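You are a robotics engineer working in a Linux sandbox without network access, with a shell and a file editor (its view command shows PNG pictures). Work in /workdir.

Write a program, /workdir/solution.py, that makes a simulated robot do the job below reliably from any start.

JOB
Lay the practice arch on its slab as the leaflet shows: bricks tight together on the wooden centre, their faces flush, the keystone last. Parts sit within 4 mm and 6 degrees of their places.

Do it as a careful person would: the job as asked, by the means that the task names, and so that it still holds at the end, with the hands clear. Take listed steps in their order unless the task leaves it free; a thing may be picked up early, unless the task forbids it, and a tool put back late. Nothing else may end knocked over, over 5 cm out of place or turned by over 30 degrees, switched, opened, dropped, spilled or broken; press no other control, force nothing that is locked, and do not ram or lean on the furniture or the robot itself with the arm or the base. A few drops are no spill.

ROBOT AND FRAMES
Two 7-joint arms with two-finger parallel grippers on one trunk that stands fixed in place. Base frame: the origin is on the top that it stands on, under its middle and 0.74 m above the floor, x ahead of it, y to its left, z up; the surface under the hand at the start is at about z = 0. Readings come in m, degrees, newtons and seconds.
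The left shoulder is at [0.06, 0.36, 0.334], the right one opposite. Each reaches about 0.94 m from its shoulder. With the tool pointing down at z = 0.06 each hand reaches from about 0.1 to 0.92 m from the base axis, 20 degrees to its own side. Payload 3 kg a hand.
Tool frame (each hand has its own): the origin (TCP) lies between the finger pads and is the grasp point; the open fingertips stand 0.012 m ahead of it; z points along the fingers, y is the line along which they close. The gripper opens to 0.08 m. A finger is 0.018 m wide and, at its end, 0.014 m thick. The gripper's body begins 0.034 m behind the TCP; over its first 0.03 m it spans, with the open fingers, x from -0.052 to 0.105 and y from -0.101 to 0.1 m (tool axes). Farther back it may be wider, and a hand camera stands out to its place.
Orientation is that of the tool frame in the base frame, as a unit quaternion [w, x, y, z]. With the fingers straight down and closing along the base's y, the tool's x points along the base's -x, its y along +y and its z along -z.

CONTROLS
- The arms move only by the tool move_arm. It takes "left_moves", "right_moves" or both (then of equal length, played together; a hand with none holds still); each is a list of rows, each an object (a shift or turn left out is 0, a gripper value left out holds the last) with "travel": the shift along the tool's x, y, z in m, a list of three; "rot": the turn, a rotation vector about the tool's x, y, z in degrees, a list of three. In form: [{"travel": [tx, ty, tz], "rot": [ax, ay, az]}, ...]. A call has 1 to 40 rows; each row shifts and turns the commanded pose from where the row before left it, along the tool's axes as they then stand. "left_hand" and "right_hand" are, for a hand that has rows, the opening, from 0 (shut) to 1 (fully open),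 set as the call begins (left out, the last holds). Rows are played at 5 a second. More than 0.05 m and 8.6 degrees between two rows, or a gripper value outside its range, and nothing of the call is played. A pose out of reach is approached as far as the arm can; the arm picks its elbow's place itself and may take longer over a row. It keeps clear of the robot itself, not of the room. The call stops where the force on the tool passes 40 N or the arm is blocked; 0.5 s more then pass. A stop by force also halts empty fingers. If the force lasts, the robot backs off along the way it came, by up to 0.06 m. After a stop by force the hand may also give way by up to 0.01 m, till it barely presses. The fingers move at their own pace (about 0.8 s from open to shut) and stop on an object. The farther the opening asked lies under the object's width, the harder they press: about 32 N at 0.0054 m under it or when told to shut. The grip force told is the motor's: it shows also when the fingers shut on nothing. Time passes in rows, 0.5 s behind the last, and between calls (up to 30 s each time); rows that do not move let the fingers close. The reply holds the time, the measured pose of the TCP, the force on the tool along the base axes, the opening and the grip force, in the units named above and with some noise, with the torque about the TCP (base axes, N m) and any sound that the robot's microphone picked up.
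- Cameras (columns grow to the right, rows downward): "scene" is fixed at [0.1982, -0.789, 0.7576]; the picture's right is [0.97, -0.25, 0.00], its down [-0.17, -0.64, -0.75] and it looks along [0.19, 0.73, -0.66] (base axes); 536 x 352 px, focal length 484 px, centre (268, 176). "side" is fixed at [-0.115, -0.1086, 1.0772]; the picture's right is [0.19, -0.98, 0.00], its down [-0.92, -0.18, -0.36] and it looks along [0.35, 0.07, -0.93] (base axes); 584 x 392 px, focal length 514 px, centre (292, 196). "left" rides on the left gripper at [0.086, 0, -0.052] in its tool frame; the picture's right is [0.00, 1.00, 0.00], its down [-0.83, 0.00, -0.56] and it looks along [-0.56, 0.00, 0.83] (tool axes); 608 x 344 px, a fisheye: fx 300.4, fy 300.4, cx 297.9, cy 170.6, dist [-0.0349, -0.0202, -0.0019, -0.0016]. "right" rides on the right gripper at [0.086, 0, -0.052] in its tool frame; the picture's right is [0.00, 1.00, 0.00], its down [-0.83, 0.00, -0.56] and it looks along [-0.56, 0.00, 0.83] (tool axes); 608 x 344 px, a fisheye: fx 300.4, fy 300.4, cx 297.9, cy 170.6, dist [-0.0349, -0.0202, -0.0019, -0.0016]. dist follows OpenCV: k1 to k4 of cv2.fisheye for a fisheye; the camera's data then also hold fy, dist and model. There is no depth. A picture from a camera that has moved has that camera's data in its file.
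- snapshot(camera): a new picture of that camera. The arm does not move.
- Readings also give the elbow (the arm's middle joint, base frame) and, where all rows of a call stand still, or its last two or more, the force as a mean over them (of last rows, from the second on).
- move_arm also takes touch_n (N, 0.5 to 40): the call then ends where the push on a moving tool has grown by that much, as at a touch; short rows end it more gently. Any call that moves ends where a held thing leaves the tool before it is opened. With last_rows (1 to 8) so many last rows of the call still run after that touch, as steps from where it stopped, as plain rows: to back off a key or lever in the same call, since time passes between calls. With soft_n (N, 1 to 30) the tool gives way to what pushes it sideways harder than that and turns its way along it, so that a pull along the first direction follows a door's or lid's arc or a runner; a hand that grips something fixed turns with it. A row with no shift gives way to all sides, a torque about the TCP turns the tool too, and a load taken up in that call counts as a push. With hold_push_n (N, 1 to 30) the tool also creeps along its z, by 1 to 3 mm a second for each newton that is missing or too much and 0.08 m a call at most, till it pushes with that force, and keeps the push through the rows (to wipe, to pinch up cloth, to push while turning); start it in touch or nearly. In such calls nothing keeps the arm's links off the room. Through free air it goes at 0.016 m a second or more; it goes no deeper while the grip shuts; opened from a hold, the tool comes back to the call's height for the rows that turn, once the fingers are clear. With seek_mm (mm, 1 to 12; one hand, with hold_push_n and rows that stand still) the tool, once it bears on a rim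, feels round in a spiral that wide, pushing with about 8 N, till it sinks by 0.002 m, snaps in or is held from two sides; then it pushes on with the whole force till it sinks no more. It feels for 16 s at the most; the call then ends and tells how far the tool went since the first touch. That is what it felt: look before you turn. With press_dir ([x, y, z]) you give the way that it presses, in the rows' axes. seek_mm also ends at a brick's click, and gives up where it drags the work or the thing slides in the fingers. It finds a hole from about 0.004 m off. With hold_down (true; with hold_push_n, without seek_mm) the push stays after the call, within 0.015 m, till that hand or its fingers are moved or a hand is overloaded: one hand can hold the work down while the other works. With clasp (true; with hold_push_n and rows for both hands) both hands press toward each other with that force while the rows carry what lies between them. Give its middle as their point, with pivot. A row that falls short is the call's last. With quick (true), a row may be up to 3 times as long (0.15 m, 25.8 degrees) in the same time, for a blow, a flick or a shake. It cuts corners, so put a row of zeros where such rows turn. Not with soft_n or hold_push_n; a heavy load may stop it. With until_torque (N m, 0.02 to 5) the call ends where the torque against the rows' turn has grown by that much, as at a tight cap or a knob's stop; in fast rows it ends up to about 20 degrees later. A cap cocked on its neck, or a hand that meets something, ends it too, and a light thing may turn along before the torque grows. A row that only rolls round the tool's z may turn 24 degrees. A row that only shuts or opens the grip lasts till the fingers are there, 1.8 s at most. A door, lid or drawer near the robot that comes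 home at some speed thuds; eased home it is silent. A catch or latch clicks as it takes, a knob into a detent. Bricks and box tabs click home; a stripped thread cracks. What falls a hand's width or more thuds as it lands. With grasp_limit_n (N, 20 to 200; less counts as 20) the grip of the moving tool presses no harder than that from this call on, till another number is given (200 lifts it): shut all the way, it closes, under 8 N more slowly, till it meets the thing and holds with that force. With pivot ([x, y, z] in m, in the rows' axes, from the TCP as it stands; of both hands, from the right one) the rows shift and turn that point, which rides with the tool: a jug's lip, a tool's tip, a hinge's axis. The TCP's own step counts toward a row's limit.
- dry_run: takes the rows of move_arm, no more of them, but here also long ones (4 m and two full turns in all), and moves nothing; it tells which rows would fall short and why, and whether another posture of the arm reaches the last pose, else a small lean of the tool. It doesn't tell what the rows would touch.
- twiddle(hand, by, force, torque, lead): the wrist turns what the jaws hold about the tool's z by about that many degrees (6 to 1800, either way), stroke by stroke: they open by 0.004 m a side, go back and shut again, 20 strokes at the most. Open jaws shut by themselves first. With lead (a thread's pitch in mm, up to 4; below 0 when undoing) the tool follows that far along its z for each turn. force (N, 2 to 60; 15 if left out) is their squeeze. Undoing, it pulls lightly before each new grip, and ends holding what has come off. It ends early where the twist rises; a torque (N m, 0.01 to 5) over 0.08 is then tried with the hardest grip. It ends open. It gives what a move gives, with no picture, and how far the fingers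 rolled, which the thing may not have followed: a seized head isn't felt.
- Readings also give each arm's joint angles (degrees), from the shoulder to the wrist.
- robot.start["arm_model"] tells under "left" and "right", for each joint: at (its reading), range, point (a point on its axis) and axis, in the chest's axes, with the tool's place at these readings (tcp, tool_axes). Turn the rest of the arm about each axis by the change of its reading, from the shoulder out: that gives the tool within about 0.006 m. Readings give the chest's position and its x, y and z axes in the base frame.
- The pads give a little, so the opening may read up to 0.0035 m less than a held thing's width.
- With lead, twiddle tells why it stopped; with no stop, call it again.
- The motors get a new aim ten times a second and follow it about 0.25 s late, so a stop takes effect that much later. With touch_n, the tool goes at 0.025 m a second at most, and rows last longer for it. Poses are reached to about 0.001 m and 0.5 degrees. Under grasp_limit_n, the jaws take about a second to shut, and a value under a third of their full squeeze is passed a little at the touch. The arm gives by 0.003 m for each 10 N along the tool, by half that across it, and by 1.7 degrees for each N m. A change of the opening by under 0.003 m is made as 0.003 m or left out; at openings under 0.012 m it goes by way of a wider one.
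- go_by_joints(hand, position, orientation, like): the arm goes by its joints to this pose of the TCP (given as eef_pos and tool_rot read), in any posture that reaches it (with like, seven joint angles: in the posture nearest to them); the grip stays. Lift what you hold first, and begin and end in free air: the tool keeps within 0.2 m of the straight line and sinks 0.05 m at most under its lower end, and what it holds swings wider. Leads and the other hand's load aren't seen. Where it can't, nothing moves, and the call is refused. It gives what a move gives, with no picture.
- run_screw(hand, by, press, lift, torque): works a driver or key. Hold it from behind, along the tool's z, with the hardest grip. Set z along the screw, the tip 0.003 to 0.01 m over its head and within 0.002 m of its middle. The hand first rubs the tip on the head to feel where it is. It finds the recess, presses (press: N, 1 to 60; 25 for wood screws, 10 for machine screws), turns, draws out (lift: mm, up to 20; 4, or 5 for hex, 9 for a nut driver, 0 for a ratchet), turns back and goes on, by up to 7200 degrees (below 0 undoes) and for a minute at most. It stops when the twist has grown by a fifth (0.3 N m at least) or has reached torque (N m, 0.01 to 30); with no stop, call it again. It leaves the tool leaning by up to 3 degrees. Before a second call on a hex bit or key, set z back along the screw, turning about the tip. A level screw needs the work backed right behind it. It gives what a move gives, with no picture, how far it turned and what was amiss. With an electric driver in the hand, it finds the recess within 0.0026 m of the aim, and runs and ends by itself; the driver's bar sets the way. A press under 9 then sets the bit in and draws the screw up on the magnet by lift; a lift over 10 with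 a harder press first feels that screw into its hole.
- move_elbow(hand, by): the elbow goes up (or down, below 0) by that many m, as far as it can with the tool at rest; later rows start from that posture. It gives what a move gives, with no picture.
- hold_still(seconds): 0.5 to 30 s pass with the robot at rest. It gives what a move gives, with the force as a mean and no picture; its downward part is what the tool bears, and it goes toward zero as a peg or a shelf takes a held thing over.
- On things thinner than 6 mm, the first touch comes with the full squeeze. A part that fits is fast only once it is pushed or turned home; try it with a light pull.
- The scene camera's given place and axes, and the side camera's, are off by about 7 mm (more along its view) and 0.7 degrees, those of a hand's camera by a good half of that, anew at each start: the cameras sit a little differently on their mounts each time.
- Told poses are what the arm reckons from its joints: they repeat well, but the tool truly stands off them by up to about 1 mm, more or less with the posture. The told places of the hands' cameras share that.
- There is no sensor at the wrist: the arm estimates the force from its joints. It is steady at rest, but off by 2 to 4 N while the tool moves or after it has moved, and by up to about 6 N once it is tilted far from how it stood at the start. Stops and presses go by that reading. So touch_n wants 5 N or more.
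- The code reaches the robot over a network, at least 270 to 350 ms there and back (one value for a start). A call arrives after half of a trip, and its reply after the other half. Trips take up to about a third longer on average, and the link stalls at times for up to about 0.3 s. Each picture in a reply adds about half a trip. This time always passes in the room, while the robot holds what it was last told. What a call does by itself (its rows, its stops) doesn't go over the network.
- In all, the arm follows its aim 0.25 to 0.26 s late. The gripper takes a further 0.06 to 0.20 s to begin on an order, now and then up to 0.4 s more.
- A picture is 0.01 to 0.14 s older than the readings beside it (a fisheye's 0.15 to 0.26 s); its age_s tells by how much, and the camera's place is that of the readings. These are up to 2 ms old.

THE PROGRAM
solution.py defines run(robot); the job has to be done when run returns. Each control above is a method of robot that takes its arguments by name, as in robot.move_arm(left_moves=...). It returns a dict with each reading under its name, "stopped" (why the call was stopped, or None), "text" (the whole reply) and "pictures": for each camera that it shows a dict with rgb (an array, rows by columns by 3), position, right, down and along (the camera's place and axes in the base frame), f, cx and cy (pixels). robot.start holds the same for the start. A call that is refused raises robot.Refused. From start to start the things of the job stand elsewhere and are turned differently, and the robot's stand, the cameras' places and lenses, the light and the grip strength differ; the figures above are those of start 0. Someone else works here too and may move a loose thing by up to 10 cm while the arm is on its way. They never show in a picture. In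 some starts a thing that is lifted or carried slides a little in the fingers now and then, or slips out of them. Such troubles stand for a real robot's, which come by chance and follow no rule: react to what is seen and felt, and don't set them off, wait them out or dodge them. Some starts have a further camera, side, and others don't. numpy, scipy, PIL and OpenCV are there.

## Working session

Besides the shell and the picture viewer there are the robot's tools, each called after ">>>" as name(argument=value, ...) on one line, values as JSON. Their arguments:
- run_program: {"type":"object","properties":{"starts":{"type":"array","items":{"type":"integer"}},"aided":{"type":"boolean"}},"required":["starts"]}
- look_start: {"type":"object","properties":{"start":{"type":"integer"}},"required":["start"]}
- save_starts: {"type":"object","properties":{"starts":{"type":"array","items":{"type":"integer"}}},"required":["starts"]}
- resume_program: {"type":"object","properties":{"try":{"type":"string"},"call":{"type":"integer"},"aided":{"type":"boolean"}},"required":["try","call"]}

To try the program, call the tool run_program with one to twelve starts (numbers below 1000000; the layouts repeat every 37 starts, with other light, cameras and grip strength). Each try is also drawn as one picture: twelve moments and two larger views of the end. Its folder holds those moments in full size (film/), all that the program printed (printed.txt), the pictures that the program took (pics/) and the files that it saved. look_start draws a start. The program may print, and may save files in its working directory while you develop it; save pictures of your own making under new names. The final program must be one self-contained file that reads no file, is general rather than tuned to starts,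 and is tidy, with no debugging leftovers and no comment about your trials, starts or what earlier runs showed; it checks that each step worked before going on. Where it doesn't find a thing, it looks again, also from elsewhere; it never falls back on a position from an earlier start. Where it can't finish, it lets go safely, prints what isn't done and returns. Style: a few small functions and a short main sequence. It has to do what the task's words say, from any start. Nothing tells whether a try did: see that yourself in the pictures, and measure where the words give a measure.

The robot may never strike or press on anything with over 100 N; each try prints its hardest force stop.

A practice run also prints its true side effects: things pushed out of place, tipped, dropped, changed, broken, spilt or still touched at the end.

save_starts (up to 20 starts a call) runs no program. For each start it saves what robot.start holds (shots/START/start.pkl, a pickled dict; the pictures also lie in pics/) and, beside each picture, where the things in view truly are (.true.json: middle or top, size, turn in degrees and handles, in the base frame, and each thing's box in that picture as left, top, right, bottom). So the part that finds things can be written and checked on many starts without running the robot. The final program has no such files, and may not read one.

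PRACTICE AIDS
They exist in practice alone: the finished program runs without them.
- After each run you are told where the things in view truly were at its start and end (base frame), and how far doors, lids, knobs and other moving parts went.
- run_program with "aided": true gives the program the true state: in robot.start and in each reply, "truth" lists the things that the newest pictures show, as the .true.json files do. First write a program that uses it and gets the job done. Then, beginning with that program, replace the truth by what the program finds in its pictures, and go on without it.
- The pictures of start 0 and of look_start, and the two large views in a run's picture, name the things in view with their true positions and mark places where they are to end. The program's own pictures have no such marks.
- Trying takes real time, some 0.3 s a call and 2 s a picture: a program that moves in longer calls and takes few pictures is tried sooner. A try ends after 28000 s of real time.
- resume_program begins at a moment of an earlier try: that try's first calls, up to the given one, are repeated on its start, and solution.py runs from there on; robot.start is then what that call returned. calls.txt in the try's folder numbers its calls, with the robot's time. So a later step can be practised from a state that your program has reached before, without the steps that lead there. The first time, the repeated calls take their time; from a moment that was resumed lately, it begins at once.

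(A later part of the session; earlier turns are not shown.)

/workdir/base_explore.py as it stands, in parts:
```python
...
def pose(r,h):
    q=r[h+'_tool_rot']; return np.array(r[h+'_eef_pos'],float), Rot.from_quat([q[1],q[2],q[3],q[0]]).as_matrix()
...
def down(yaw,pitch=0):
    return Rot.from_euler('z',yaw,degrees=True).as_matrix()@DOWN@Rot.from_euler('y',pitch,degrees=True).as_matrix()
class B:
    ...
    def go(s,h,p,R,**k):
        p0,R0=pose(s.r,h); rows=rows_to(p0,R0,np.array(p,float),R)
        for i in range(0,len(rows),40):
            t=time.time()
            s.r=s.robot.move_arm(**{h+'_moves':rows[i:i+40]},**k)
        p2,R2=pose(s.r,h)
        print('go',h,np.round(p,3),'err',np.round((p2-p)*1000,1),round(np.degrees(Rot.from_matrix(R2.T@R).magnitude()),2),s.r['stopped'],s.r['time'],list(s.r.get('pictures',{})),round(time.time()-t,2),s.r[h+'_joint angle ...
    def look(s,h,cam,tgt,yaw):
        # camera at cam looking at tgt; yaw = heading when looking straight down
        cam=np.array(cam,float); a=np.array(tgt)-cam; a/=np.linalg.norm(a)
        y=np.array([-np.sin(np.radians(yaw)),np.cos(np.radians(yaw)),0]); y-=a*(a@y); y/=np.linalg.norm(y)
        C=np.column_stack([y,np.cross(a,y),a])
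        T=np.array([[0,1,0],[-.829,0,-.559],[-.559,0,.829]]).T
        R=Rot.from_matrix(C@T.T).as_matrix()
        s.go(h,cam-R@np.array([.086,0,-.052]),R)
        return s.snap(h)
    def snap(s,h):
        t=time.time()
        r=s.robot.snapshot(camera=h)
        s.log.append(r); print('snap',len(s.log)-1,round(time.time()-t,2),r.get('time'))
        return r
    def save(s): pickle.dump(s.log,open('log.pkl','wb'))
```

```bash
cd /workdir; ls runs/004_start0 runs/004_start0/pics | head -70; cut -c1-600 runs/004_start0/printed.txt | head -70; head -c 600 runs/004_start0/calls.txt
```

```text
runs/004_start0:
calls.txt
film
film.png
log.pkl
pics
printed.txt
solution.py

runs/004_start0/pics:
000_left.json
000_left.png
000_right.json
000_right.png
000_scene.json
000_scene.png
000_side.json
000_side.png
003_left.json
003_left.png
006_left.json
006_left.png
008_left.json
008_left.png
010_left.json
010_left.png
013_left.json
013_left.png
016_left.json
016_left.png
019_left.json
019_left.png
021_left.json
021_left.png
023_left.json
023_left.png
026_left.json
026_left.png
['Refused', 'start']
[{'name': 'arch slab', 'centre': [0.328, 0.003, 0.045], 'size': [0.344, 0.11, 0.089], 'yaw': -91.0, 'tilt': 0, 'foot_top_z': [0.0, 0.089]}, {'name': 'arch centre', 'centre': [0.43, -0.122, 0.034], 'size': [0.161, 0.046, 0.067], 'yaw': -87.0, 'tilt': 0, 'foot_top_z': [0.0, 0.067]}, {'name': 'pier brick', 'centre': [0.589, 0.314, 0.017], 'size': [0.078, 0.046, 0.034], 'yaw': 80.0, 'tilt': 0, 'foot_top_z': [0.0, 0.034]}, {'name': 'skewback', 'centre': [0.108, 0.225, 0.019], 'size': [0.078, 0.046, 0.039], 'yaw': -83.0, 'tilt': 0, 'foot_top_z': [0.0, 0.039]}, {'name': 'pier brick', 'centre': [0.489
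go left [0.45 0.07 0.33] err [-0.6 -0.1 -0.3] 0.23 None 1.5 [] 1.14 [38.6, -10.4, -1.8, 130.8, -0.5, 59.5, 37.1]
time: 1.5
left_eef_pos: [0.4494, 0.0699, 0.3297]
left_tool_rot: [0.002, 0.0, 1.0, 0.0]
left_wrist_force: [1.7, 1.0, -0.1]
left_moment: [0.07, 0.1, -0.05]
left_width: 0.08
left_grasp_force: 0.0
left_joint angles: [38.6, -10.4, -1.8, 130.8, -0.5, 59.5, 37.1]
left_elbow: [0.0811, 0.347, 0.6599]
right_eef_pos: [0.5594, -0.3682, 0.327]
right_tool_rot: [0.0, 0.0, 1.0, 0.0]
right_wrist_force: [0.5, -0.2, 0.7]
right_moment: [0.02, 0.06, -0.01]
right_width: 0.08
right_grasp_force: 0.0
right_joint angles: [-1.9, -7.8, 1.0, 128.3, 0.2, 59.5, -1.0]
right_elbow: [0.0991, -0.3599, 0.658]
left joints allow a turn about the tool's z of: [250.0, -80.0]
chest position: [0.0, 0.0001, 0.334]
chest axes: [[1.0, 0.0, 0.0], [0.0, 1.0, 0.0], [0.0, 0.0, 1.0]]
go left [0.516 0.007 0.275] err [-0.2 -0.3  0. ] 0.6 None 2.9 [] 1.01 [38.2, 3.0, 1.3, 128.1, -20.6, 36.1, 55.2]
snap 0 1.51 None
go left [0.631 0.11  0.281] err [0.9 0.3 0.2] 0.27 None 5.1 [] 1.2 [28.4, 8.9, -4.0, 120.6, -12.9, 33.5, 34.1]
snap 1 1.45 None
go left [ 0.631 -0.1    0.281] err [-0.4 -1.1  0.2] 0.18 None 7.6 [] 1.72 [40.6, 28.3, 0.5, 90.8, -17.5, 47.7, 51.3]
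snap 2 1.43 None
go left [ 0.552 -0.1    0.171] err [ 0.3  0.3 -0.1] 0.26 None 9.6 [] 1.13 [46.1, 27.6, -1.8, 108.9, -24.6, 31.9, 64.2]
snap 3 1.4 None
go left [0.552 0.11  0.171] err [-0.4  0.3 -0.3] 0.14 None 12.2 [] 1.47 [32.8, 10.6, -6.8, 137.4, -26.2, 16.3, 50.4]
snap 4 1.73 None
taken ['stopped', 'text', 'taken', 'truth', 'pictures']
go left [0.4  0.1  0.28] err [-0.2 -0.7  0.5] 0.38 None 14.4 [] 1.5 [39.5, -16.9, -1.9, 145.1, -0.7, 51.6, 38.5]
go left [0.366 0.15  0.151] err [-0.2 -0.4  0.2] 0.51 None 16.2 [] 1.37 [37.3, 4.5, -9.1, 141.4, 16.9, 64.0, 16.3]
snap 5 1.82 None
go left [0.366 0.    0.151] err [-0.7  0.  -0.8] 0.35 None 18.5 [] 1.35 [43.6, 16.1, -1.0, 125.0, 23.1, 65.2, 28.1]
snap 6 1.61 None
go left [ 0.366 -0.14   0.151] err [ 0.  -0.4  0.1] 0.33 None 20.6 [] 0.95 [49.9, 30.9, 1.8, 101.8, 24.8, 70.2, 38.5]
snap 7 1.31 None
go left [0.304 0.    0.144] err [ 0.5  1.4 -0.4] 0.91 None 22.6 [] 1.19 [57.0, 1.4, -1.5, 149.6, 4.8, 29.8, 50.9]
snap 8 1.48 None
go left [0.311 0.15  0.128] err [ 0.9 -0.2  0.7] 0.54 None 24.7 [] 1.29 [43.2, -11.9, -5.4, 171.3, -17.4, 16.9, 54.4]
snap 9 1.61 None
{'stopped': None, 'text': 'left hand would fall short: row 2 (row 2: the arm is stretched; short by 0.438 m and 0.0 degrees; no clear posture reaches the last pose from here)', 'left hand would fall short': 'row 2 (row 2: the arm is stretched; short by 0.438 m and 0.0 degrees; no clear posture reaches the last pose from here)', 'truth': [{'name': 'arch slab', 'centre': [0.328, 0.003, 0.045], 'size': [0.344, 0.11, 0.089], 'yaw': -91.0, 'tilt': 0, 'foot_top_z': [0.0, 0.089]}, {'name': 'arch centre', 'centre': [0.43, -0.122, 0.034], 'size': [0.161, 0.046, 0.067], 'yaw': -87.0, 'tilt': 0, 'foot_to
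1 1.5 s move_arm
2 2.9 s move_arm
3 3.2 s snapshot
4 5.1 s move_arm
5 5.4 s snapshot
6 7.6 s move_arm
7 7.9 s snapshot
8 9.6 s move_arm
9 9.9 s snapshot
10 12.2 s move_arm
11 12.5 s snapshot
12 14.4 s move_arm
13 16.2 s move_arm
14 16.5 s snapshot
15 18.5 s move_arm
16 18.8 s snapshot
17 20.6 s move_arm
18 20.9 s snapshot
19 22.6 s move_arm
20 23.0 s snapshot
21 24.7 s move_arm
22 25.0 s snapshot
23 25.5 s dry_run
```

View /workdir/runs/004_start0/film.png

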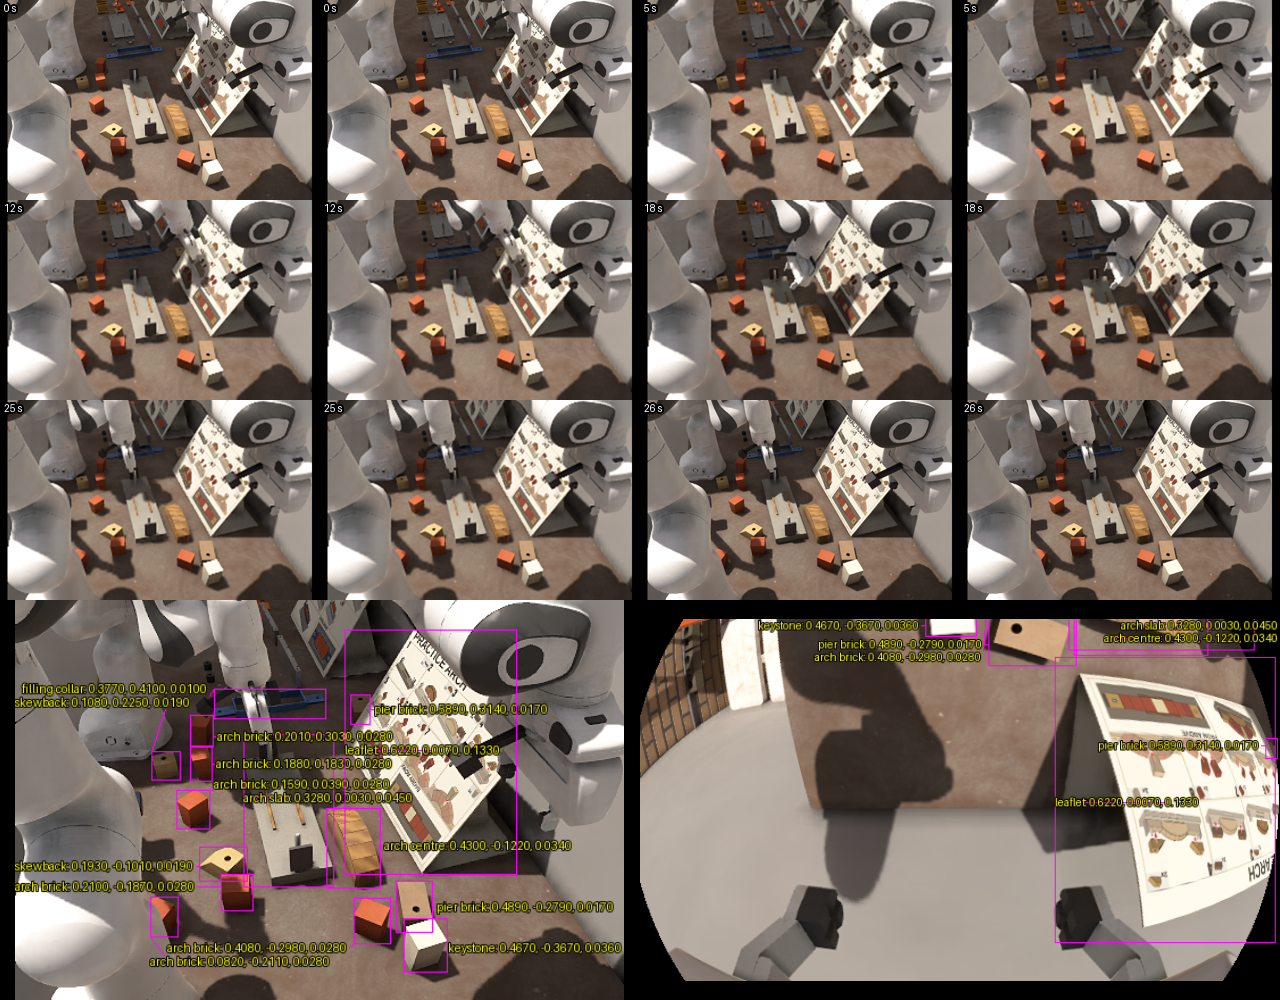

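```bash
cd /workdir; python3 - <<'E'
import cv2,numpy as np,glob
fs=sorted(glob.glob('runs/004_start0/pics/0*_left.png'))[1:]
I=[cv2.resize(cv2.imread(f)[::-1,::-1],None,fx=1.6,fy=1.6,interpolation=cv2.INTER_CUBIC) for f in fs]
cv2.imwrite('v/a.png',np.vstack([np.hstack([I[1],I[2]]),np.hstack([I[4],I[3]]),np.hstack([I[0],I[0]*0])]))
cv2.imwrite('v/b.png',np.vstack([np.hstack([I[5],I[6]]),np.hstack([I[7],I[8]]),np.hstack([I[9],I[0]*0])]))
E
```

```text
(no output)
```

View /workdir/v/a.png

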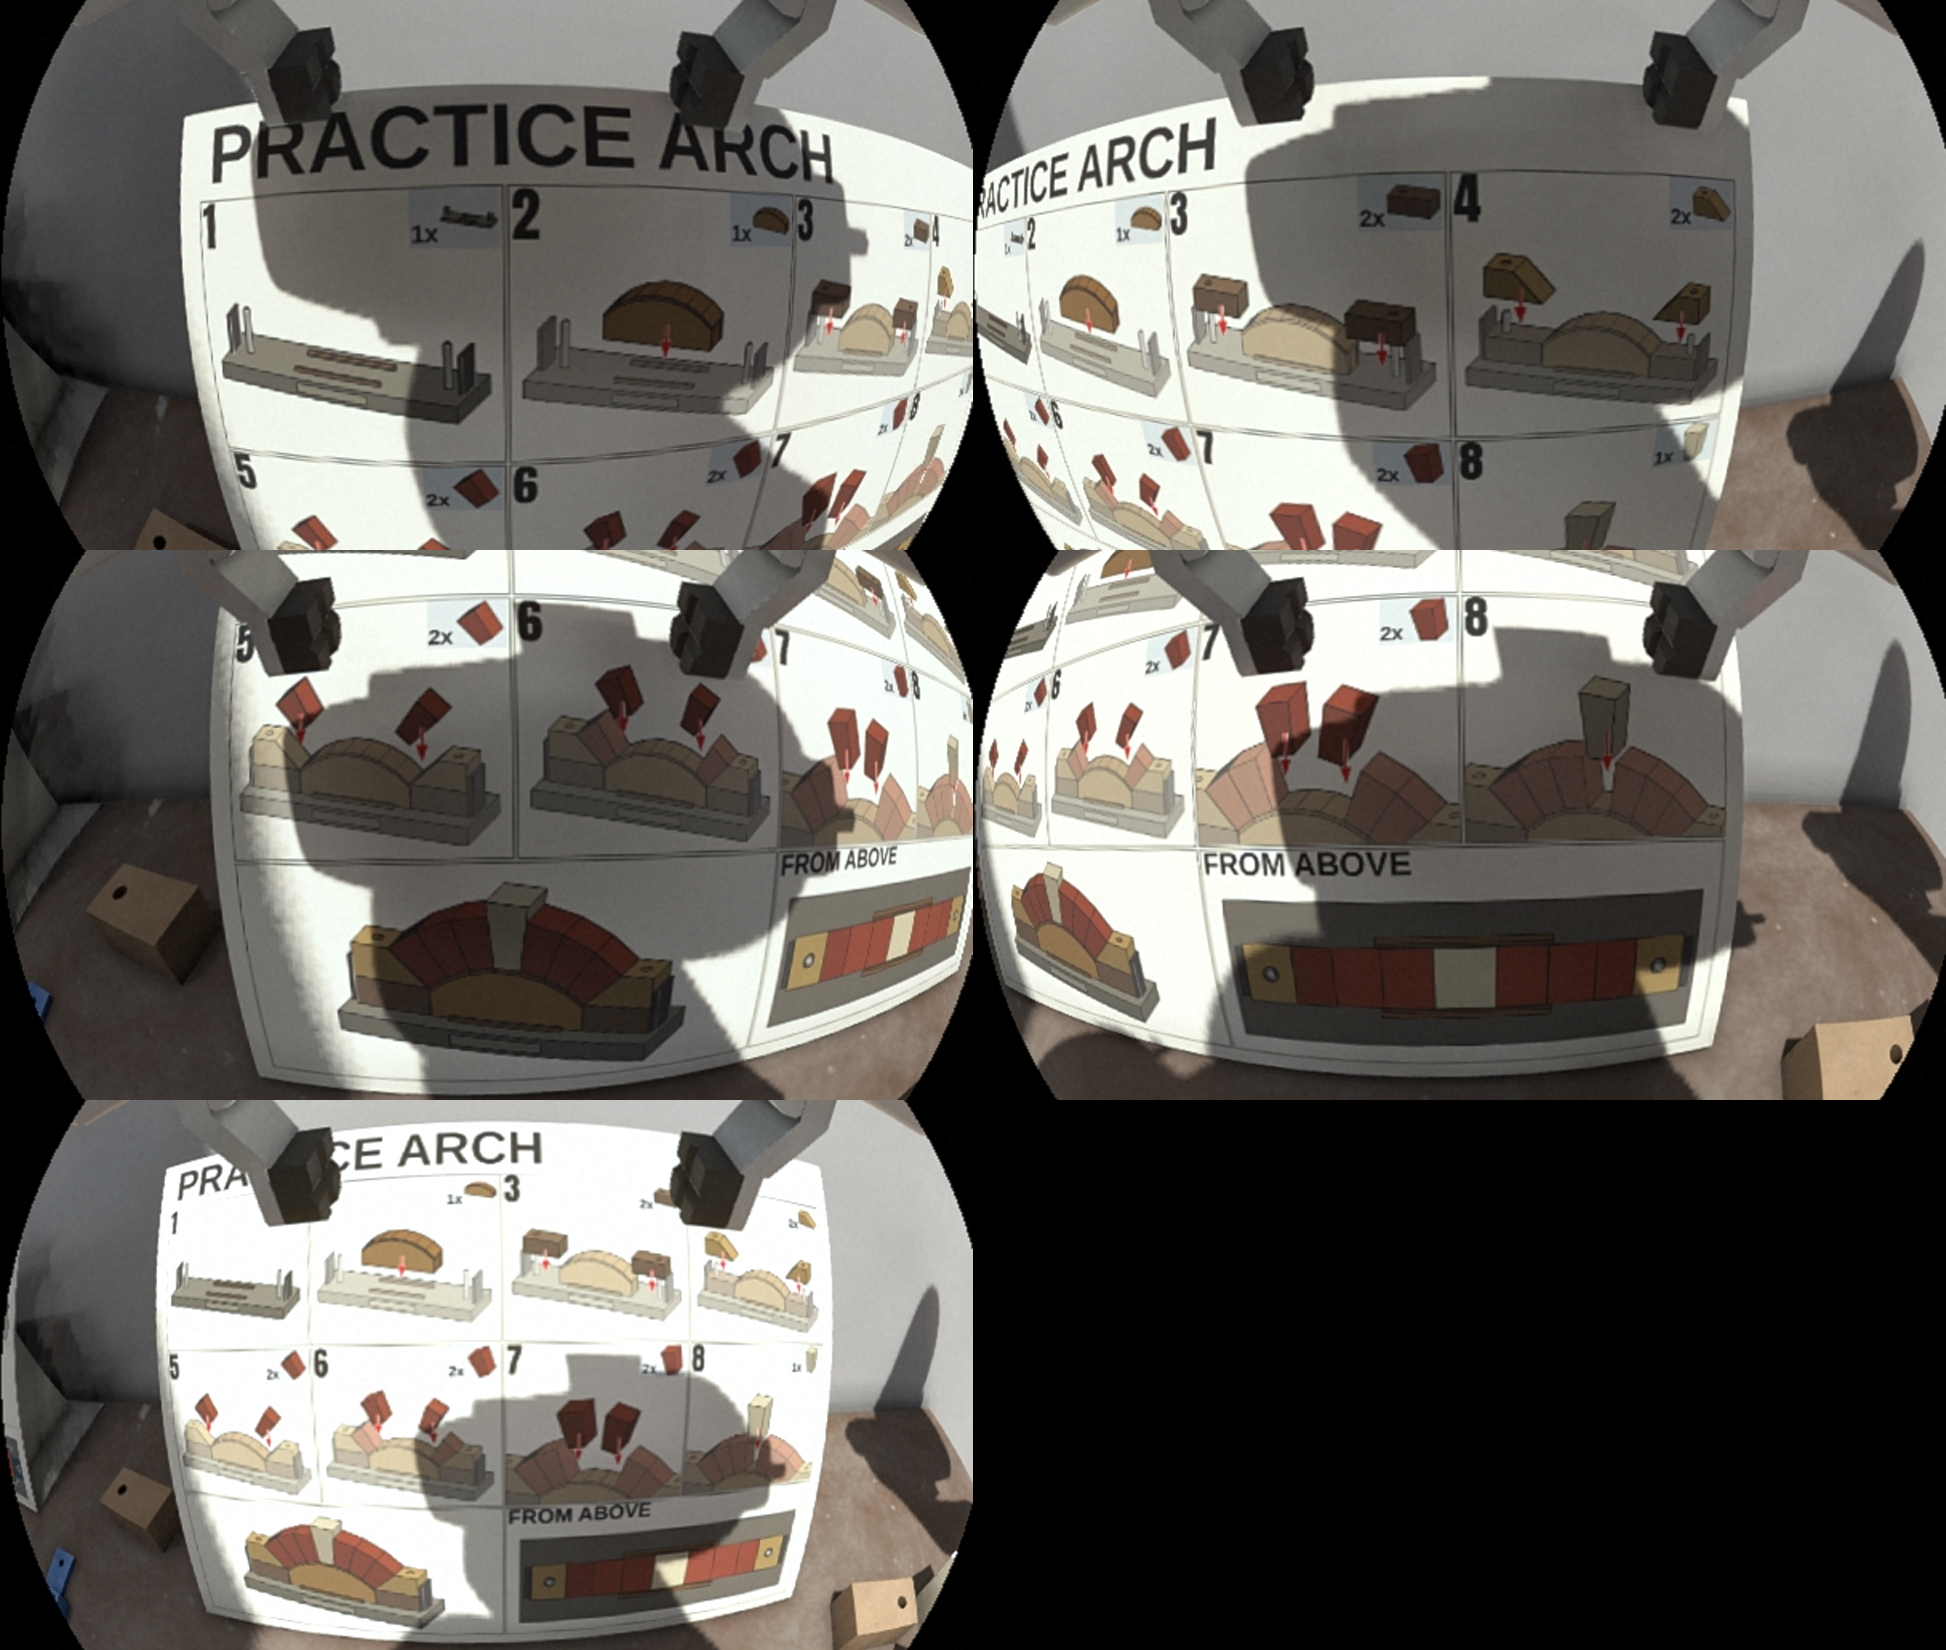

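View /workdir/v/b.png

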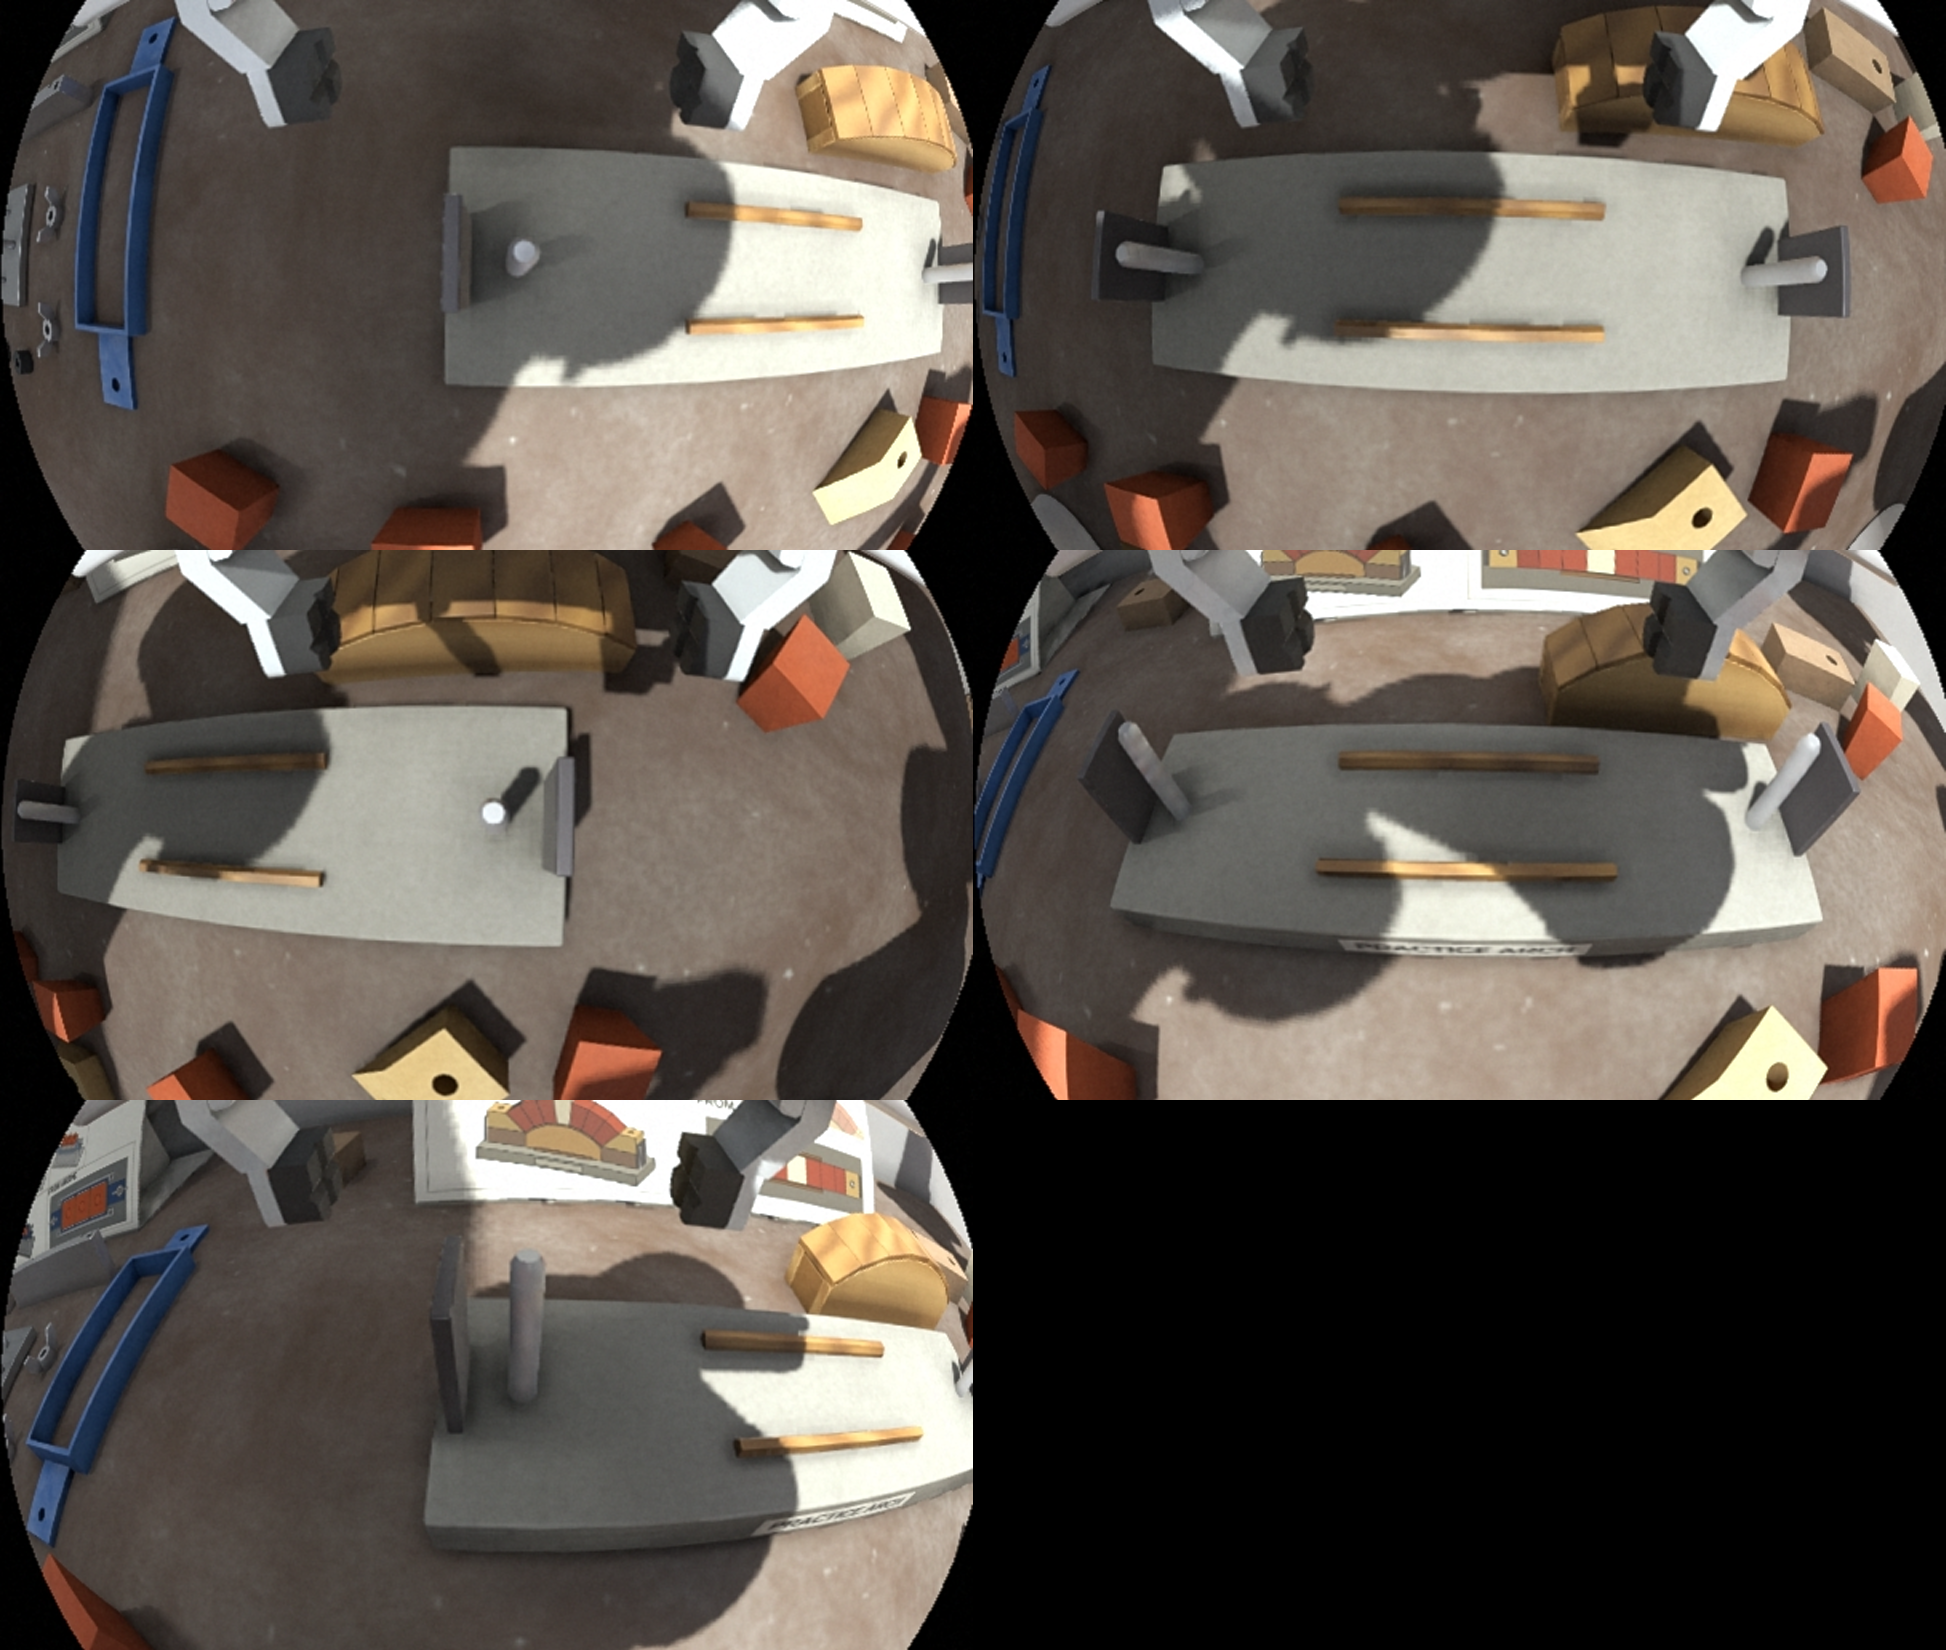

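```bash
cd /workdir; python3 - <<'E'
s=open('base_explore.py').read()
s=s.replace("s.log.append(r); print(","s.log.append({'hand':h,'pic':r['pictures'][h],'pose':pose(s.r,h),'reading':{k:v for k,v in s.r.items() if k not in('pictures',)},'truth':r.get('truth')}); print(")
s=s.replace("s.go(h,cam-R@np.array([.086,0,-.052]),R)\n","s.go(h,cam-R@np.array([.086,0,-.052]),R)\n        s.r=s.robot.hold_still(seconds=.5)\n")
open('base_explore.py','w').write(s)
E
cat base_explore.py > solution.py; cat >> solution.py <<'E'
def run(robot):
    b=B(robot)
    b.go('left',[.45,.42,.40],down(0))
    b.go('right',[.45,-.3,.33],down(0))
    def orbit(h,c,yaws,d=.17,el=50):
        for y in yaws:
            u=np.array([np.cos(np.radians(y)),np.sin(np.radians(y)),0])
            b.look(h,np.array(c)-u*d*np.cos(np.radians(el))+[0,0,d*np.sin(np.radians(el))],c,y)
    orbit('right',[.455,-.31,.035],(-90,-30,30,90,150),d=.2,el=55)
    orbit('right',[.43,-.122,.04],(150,90,30,0,-60),d=.2,el=58)
    orbit('right',[.33,-.14,.05],(-60,0,60,120),d=.19,el=62)
    orbit('right',[.33,0,.04],(120,60,0),d=.24,el=70)
    orbit('right',[.33,.14,.04],(0,70,140),d=.19,el=62)
    orbit('right',[.193,-.101,.03],(180,130,80,30),d=.18,el=58)
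    orbit('right',[.159,.039,.03],(40,100,160),d=.18,el=58)
    # view of the left hand
    b.go('right',[.45,-.3,.33],down(90))
    b.go('left',[.42,.1,.35],down(0))
    b.look('right',[.42,-.2,.5],[.42,.1,.42],90)
    b.go('left',[.42,.1,.35],down(-45)); b.snap('right')
    b.go('left',[.42,.1,.35],down(-90)); b.snap('right')
    b.go('left',[.42,.1,.35],down(-135)); b.snap('right')
    b.go('left',[.42,.1,.35],down(-180)); b.snap('right')
    b.go('left',[.42,.1,.35],down(-135))
    b.go('left',[.42,.1,.35],down(-90),left_hand=.6); b.r=robot.hold_still(seconds=1); b.snap('right'); b.snap('left')
    b.go('left',[.42,.1,.35],down(-90),left_hand=0); b.r=robot.hold_still(seconds=1); b.snap('right'); b.snap('left')
    b.save()
E
```

```text
(no output)
```

>>> run_program(starts=[0])

```text
start 0: the program ran to its end; ended at 151 s after 105 calls; force stops 0; side effects: none; picture: runs/005_start0/film.png
truly, at the start (base frame, m): arch slab middle [0.328, 0.003, 0.045], turned -91.0 degrees; arch centre middle [0.43, -0.122, 0.034], turned -87.0 degrees; pier brick middle [0.589, 0.314, 0.017], turned 80.0 degrees; skewback middle [0.108, 0.225, 0.019], turned -83.0 degrees; pier brick middle [0.489, -0.279, 0.017], turned -103.0 degrees; skewback middle [0.193, -0.101, 0.019], turned -49.0 degrees; arch brick middle [0.159, 0.039, 0.028], turned -56.0 degrees; arch brick middle [0.188, 0.183, 0.028], turned 3.0 degrees; arch brick middle [0.201, 0.303, 0.028], turned 158.0 degrees; arch brick middle [0.21, -0.187, 0.028], turned 78.0 degrees; arch brick middle [0.408, -0.298, 0.028], turned 49.0 degrees; arch brick middle [0.082, -0.211, 0.028], turned 142.0 degrees; keystone middle [0.467, -0.367, 0.036], turned 94.0 degrees; leaflet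 middle [0.622, 0.007, 0.133], turned -88.0 degrees
truly, at the end (base frame, m): arch slab middle [0.328, 0.003, 0.045], turned -91.0 degrees; arch centre middle [0.43, -0.122, 0.034], turned -87.0 degrees; pier brick middle [0.589, 0.314, 0.017], turned 80.0 degrees; skewback middle [0.108, 0.225, 0.019], turned -83.0 degrees; pier brick middle [0.489, -0.279, 0.017], turned -103.0 degrees; skewback middle [0.193, -0.101, 0.019], turned -49.0 degrees; arch brick middle [0.159, 0.039, 0.028], turned -56.0 degrees; arch brick middle [0.188, 0.183, 0.028], turned 3.0 degrees; arch brick middle [0.201, 0.303, 0.028], turned 158.0 degrees; arch brick middle [0.21, -0.187, 0.028], turned 78.0 degrees; arch brick middle [0.408, -0.298, 0.028], turned 49.0 degrees; arch brick middle [0.082, -0.211, 0.028], turned 142.0 degrees; keystone middle [0.467, -0.367, 0.036], turned 94.0 degrees; leaflet middle [0.622, 0.007, 0.133], turned -88.0 degrees
one 82.5 [] 2.18 [45.1, 20.4, 16.9, 120.6, -9.2, 46.0, -2.1]
snap 18 1.53 None
go right [0.337 0.134 0.147] err [ 0.2  0.  -0.3] 0.4 None 87.0 [] 1.94 [37.0, 21.2, 25.2, 121.9, -22.4, 42.4, -62.5]
snap 19 1.71 None
go right [ 0.204 -0.101  0.128] err [ 0.3  0.3 -0.3] 0.12 None 91.9 [] 2.21 [21.8, -22.6, 52.8, 173.1, 39.5, 25.7, -144.0]
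snap 20 1.8 None
go right [ 0.2   -0.11   0.128] err [ 0.5 -0.3 -0.4] 0.07 None 95.9 [] 1.92 [15.5, -28.4, 61.8, 172.8, 47.9, 31.9, -99.5]
snap 21 1.6 None
go right [ 0.191 -0.112  0.128] err [-0.1 -0.8  0.2] 0.25 None 99.9 [] 1.85 [11.2, -36.2, 69.5, 172.1, 57.4, 40.6, -54.9]
snap 22 1.63 None
go right [ 0.183 -0.107  0.128] err [0.  0.3 0.5] 0.48 None 103.9 [] 1.82 [7.8, -42.7, 74.6, 170.7, 65.4, 47.9, -9.1]
snap 23 2.39 None
go right [0.15  0.032 0.128] err [0.  0.4 0.2] 0.29 None 107.5 [] 2.16 [-10.2, -30.1, 94.6, 151.1, 52.4, 40.8, -0.1]
snap 24 1.67 None
go right [0.161 0.028 0.128] err [0.  0.6 0.4] 0.19 None 111.9 [] 2.66 [-12.4, -17.5, 94.0, 153.2, 33.4, 32.0, -48.1]
snap 25 1.74 None
go right [0.17  0.035 0.128] err [ 0.4 -0.4  0.2] 0.13 None 116.3 [] 2.21 [-20.8, -6.4, 98.2, 154.3, 10.1, 25.4, -91.9]
snap 26 1.69 None
go right [ 0.45 -0.3   0.33] err [ 1.8  0.4 -1.6] 0.36 None 121.7 [] 3.01 [-21.9, -29.7, 28.4, 145.3, 15.5, 62.6, -94.2]
go left [0.42 0.1  0.35] err [-0.3  1.2 -0.8] 0.0 None 125.1 [] 3.18 [32.2, -18.8, 3.2, 136.2, 1.2, 62.6, 34.8]
go right [ 0.42  -0.101  0.517] err [1.  0.1 0.8] 0.66 None 127.3 [] 2.54 [-7.1, -34.4, 21.0, 129.6, 52.8, 78.9, -87.2]
snap 27 1.86 None
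go left [0.42 0.1  0.35] err [-0.4 -0.5  0.1] 0.12 None 131.2 [] 2.09 [37.7, -18.7, -1.7, 136.0, -0.5, 62.8, -8.6]
snap 28 1.59 None
go left [0.42 0.1  0.35] err [-0.1  0.4  0.4] 0.08 None 133.8 [] 2.01 [45.3, -19.0, -8.8, 135.9, -3.2, 62.9, -51.7]
snap 29 1.94 None
go left [0.42 0.1  0.35] err [-0.2  0.1 -0.1] 0.25 None 136.2 [] 1.77 [50.8, -19.2, -13.8, 135.9, -5.1, 63.0, -95.2]
snap 30 1.59 None
go left [0.42 0.1  0.35] err [-0.1 -0.1 -0.6] 0.11 None 138.7 [] 1.56 [58.2, -20.0, -20.7, 136.0, -7.8, 63.0, -137.8]
snap 31 1.55 None
go left [0.42 0.1  0.35] err [0.  0.1 0.1] 0.66 None 141.4 [] 1.69 [50.9, -19.2, -14.0, 135.8, -5.2, 63.0, -94.3]
go left [0.42 0.1  0.35] err [0.  0.  0.2] 0.14 None 143.6 [] 2.04 [44.2, -18.8, -7.8, 135.9, -2.7, 62.9, -52.0]
snap 32 1.68 None
snap 33 1.82 None
go left [0.42 0.1  0.35] err [0.  0.  0.2] 0.36 None 147.8 [] 1.07 [44.2, -18.8, -7.8, 135.9, -2.7, 62.9, -51.7]
snap 34 1.76 None
snap 35 1.35 None
```

```bash
cd /workdir; grep ^go runs/005_start0/printed.txt | head -24|cut -c1-150; python3 - <<'E'
import cv2,numpy as np,pickle
L=pickle.load(open('runs/005_start0/log.pkl','rb'))
I=[l['pic']['rgb'][::-1,::-1,::-1].copy() for l in L]
for k,i in enumerate(I): cv2.putText(i,str(k),(5,20),0,.7,(0,255,0),2)
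sel=[0,1,2,3,4,5,6,8,10,12,14,18,20,22,25]
cv2.imwrite('v/a.png',np.vstack([np.hstack([I[k] for k in sel[i*3:i*3+3]]) for i in range(5)]))
cv2.imwrite('v/b.png',np.vstack([np.hstack(I[27+i*3:30+i*3]) for i in range(3)]))
E
```

```text
go left [0.45 0.42 0.4 ] err [ 0.1 -1.  -0.2] 0.0 None 3.5 [] 2.56 [17.9, -32.2, -22.3, 137.6, -12.2, 73.0, 2.4]
go right [ 0.45 -0.3   0.33] err [-0.1  0.2  0.4] 0.2 None 5.1 [] 1.06 [2.4, -27.0, 6.0, 146.2, 3.0, 60.7, 6.3]
go right [ 0.455 -0.282  0.148] err [-0.2  1.  -0.2] 0.21 None 8.3 [] 2.45 [-11.9, -4.2, 24.0, 155.5, 1.4, 28.7, 100.8]
go right [ 0.431 -0.296  0.148] err [-0.  -0.5 -0.3] 0.34 None 12.5 [] 1.7 [-5.8, -8.3, 16.7, 161.0, 4.4, 26.3, 36.6]
go right [ 0.431 -0.324  0.148] err [-0.3 -0.3 -0.2] 0.2 None 16.8 [] 1.59 [-0.4, -8.8, 6.3, 161.8, 2.7, 26.1, -26.6]
go right [ 0.455 -0.338  0.148] err [ 0.3 -0.3  0.1] 0.37 None 21.1 [] 1.83 [4.5, -5.0, -1.5, 157.1, 2.6, 27.8, -89.3]
go right [ 0.479 -0.324  0.148] err [-0.4  0.7  0.1] 0.36 None 25.4 [] 1.66 [7.8, -1.1, -2.9, 151.8, 1.5, 30.4, -146.5]
go right [ 0.449 -0.133  0.155] err [-0.4  0.2 -1.2] 0.36 None 29.4 [] 1.5 [20.0, 1.8, 10.4, 147.6, -4.5, 29.7, -116.0]
go right [ 0.43  -0.144  0.155] err [-0.3  0.2  0.5] 0.45 None 33.8 [] 1.92 [20.2, -1.1, 10.5, 150.4, -3.5, 31.6, -56.0]
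go right [ 0.411 -0.133  0.155] err [-0.4  0.1 -0.2] 0.22 None 38.0 [] 1.77 [20.3, -2.2, 12.8, 151.5, 0.8, 32.7, 2.5]
go right [ 0.408 -0.122  0.155] err [ 0.4 -0.2  0.2] 0.47 None 41.5 [] 1.23 [20.2, -1.7, 14.0, 150.9, 3.4, 32.7, 31.6]
go right [ 0.419 -0.103  0.155] err [0.6 0.5 0.3] 0.39 None 45.7 [] 1.63 [20.2, 0.6, 15.2, 148.6, 3.0, 30.6, 93.0]
go right [ 0.325 -0.132  0.157] err [-0.9 -0.1  0.3] 0.4 None 49.0 [] 1.31 [25.9, -14.6, 15.9, 165.2, 21.2, 29.1, 82.8]
go right [ 0.321 -0.14   0.157] err [ 0.1  0.1 -0.7] 0.23 None 53.3 [] 2.06 [30.7, -13.7, 9.4, 163.2, 10.4, 35.3, 30.8]
go right [ 0.325 -0.148  0.157] err [ 0.4 -0.4  0. ] 0.22 None 58.0 [] 1.98 [34.8, -13.5, 4.7, 162.9, -1.8, 36.2, -19.5]
go right [ 0.335 -0.148  0.157] err [-0.4  0.5 -0.1] 0.18 None 62.1 [] 1.7 [39.8, -13.9, -1.2, 164.5, -11.9, 31.0, -71.0]
go right [ 0.336 -0.01   0.194] err [-0.5  0.   0.6] 0.38 None 65.6 [] 1.67 [44.7, -1.9, 10.6, 142.4, -17.0, 46.6, -52.5]
go right [ 0.324 -0.01   0.194] err [-0.3  0.3  0.5] 0.15 None 70.2 [] 2.13 [42.9, 0.7, 10.6, 137.6, -2.2, 55.5, -4.8]
go right [0.319 0.    0.194] err [ 1.  -0.2 -0.2] 0.34 None 74.5 [] 1.82 [41.0, -0.8, 10.0, 140.6, 14.4, 50.0, 41.0]
go right [0.321 0.14  0.147] err [-0.6  0.2 -0.4] 0.41 None 78.0 [] 1.2 [52.9, 19.5, 8.6, 121.8, 3.5, 42.3, 58.5]
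go right [0.327 0.131 0.147] err [ 0.3 -0.2  0. ] 0.27 None 82.5 [] 2.18 [45.1, 20.4, 16.9, 120.6, -9.2, 46.0, -2.1]
go right [0.337 0.134 0.147] err [ 0.2  0.  -0.3] 0.4 None 87.0 [] 1.94 [37.0, 21.2, 25.2, 121.9, -22.4, 42.4, -62.5]
go right [ 0.204 -0.101  0.128] err [ 0.3  0.3 -0.3] 0.12 None 91.9 [] 2.21 [21.8, -22.6, 52.8, 173.1, 39.5, 25.7, -144.0]
go right [ 0.2   -0.11   0.128] err [ 0.5 -0.3 -0.4] 0.07 None 95.9 [] 1.92 [15.5, -28.4, 61.8, 172.8, 47.9, 31.9, -99.5]
```

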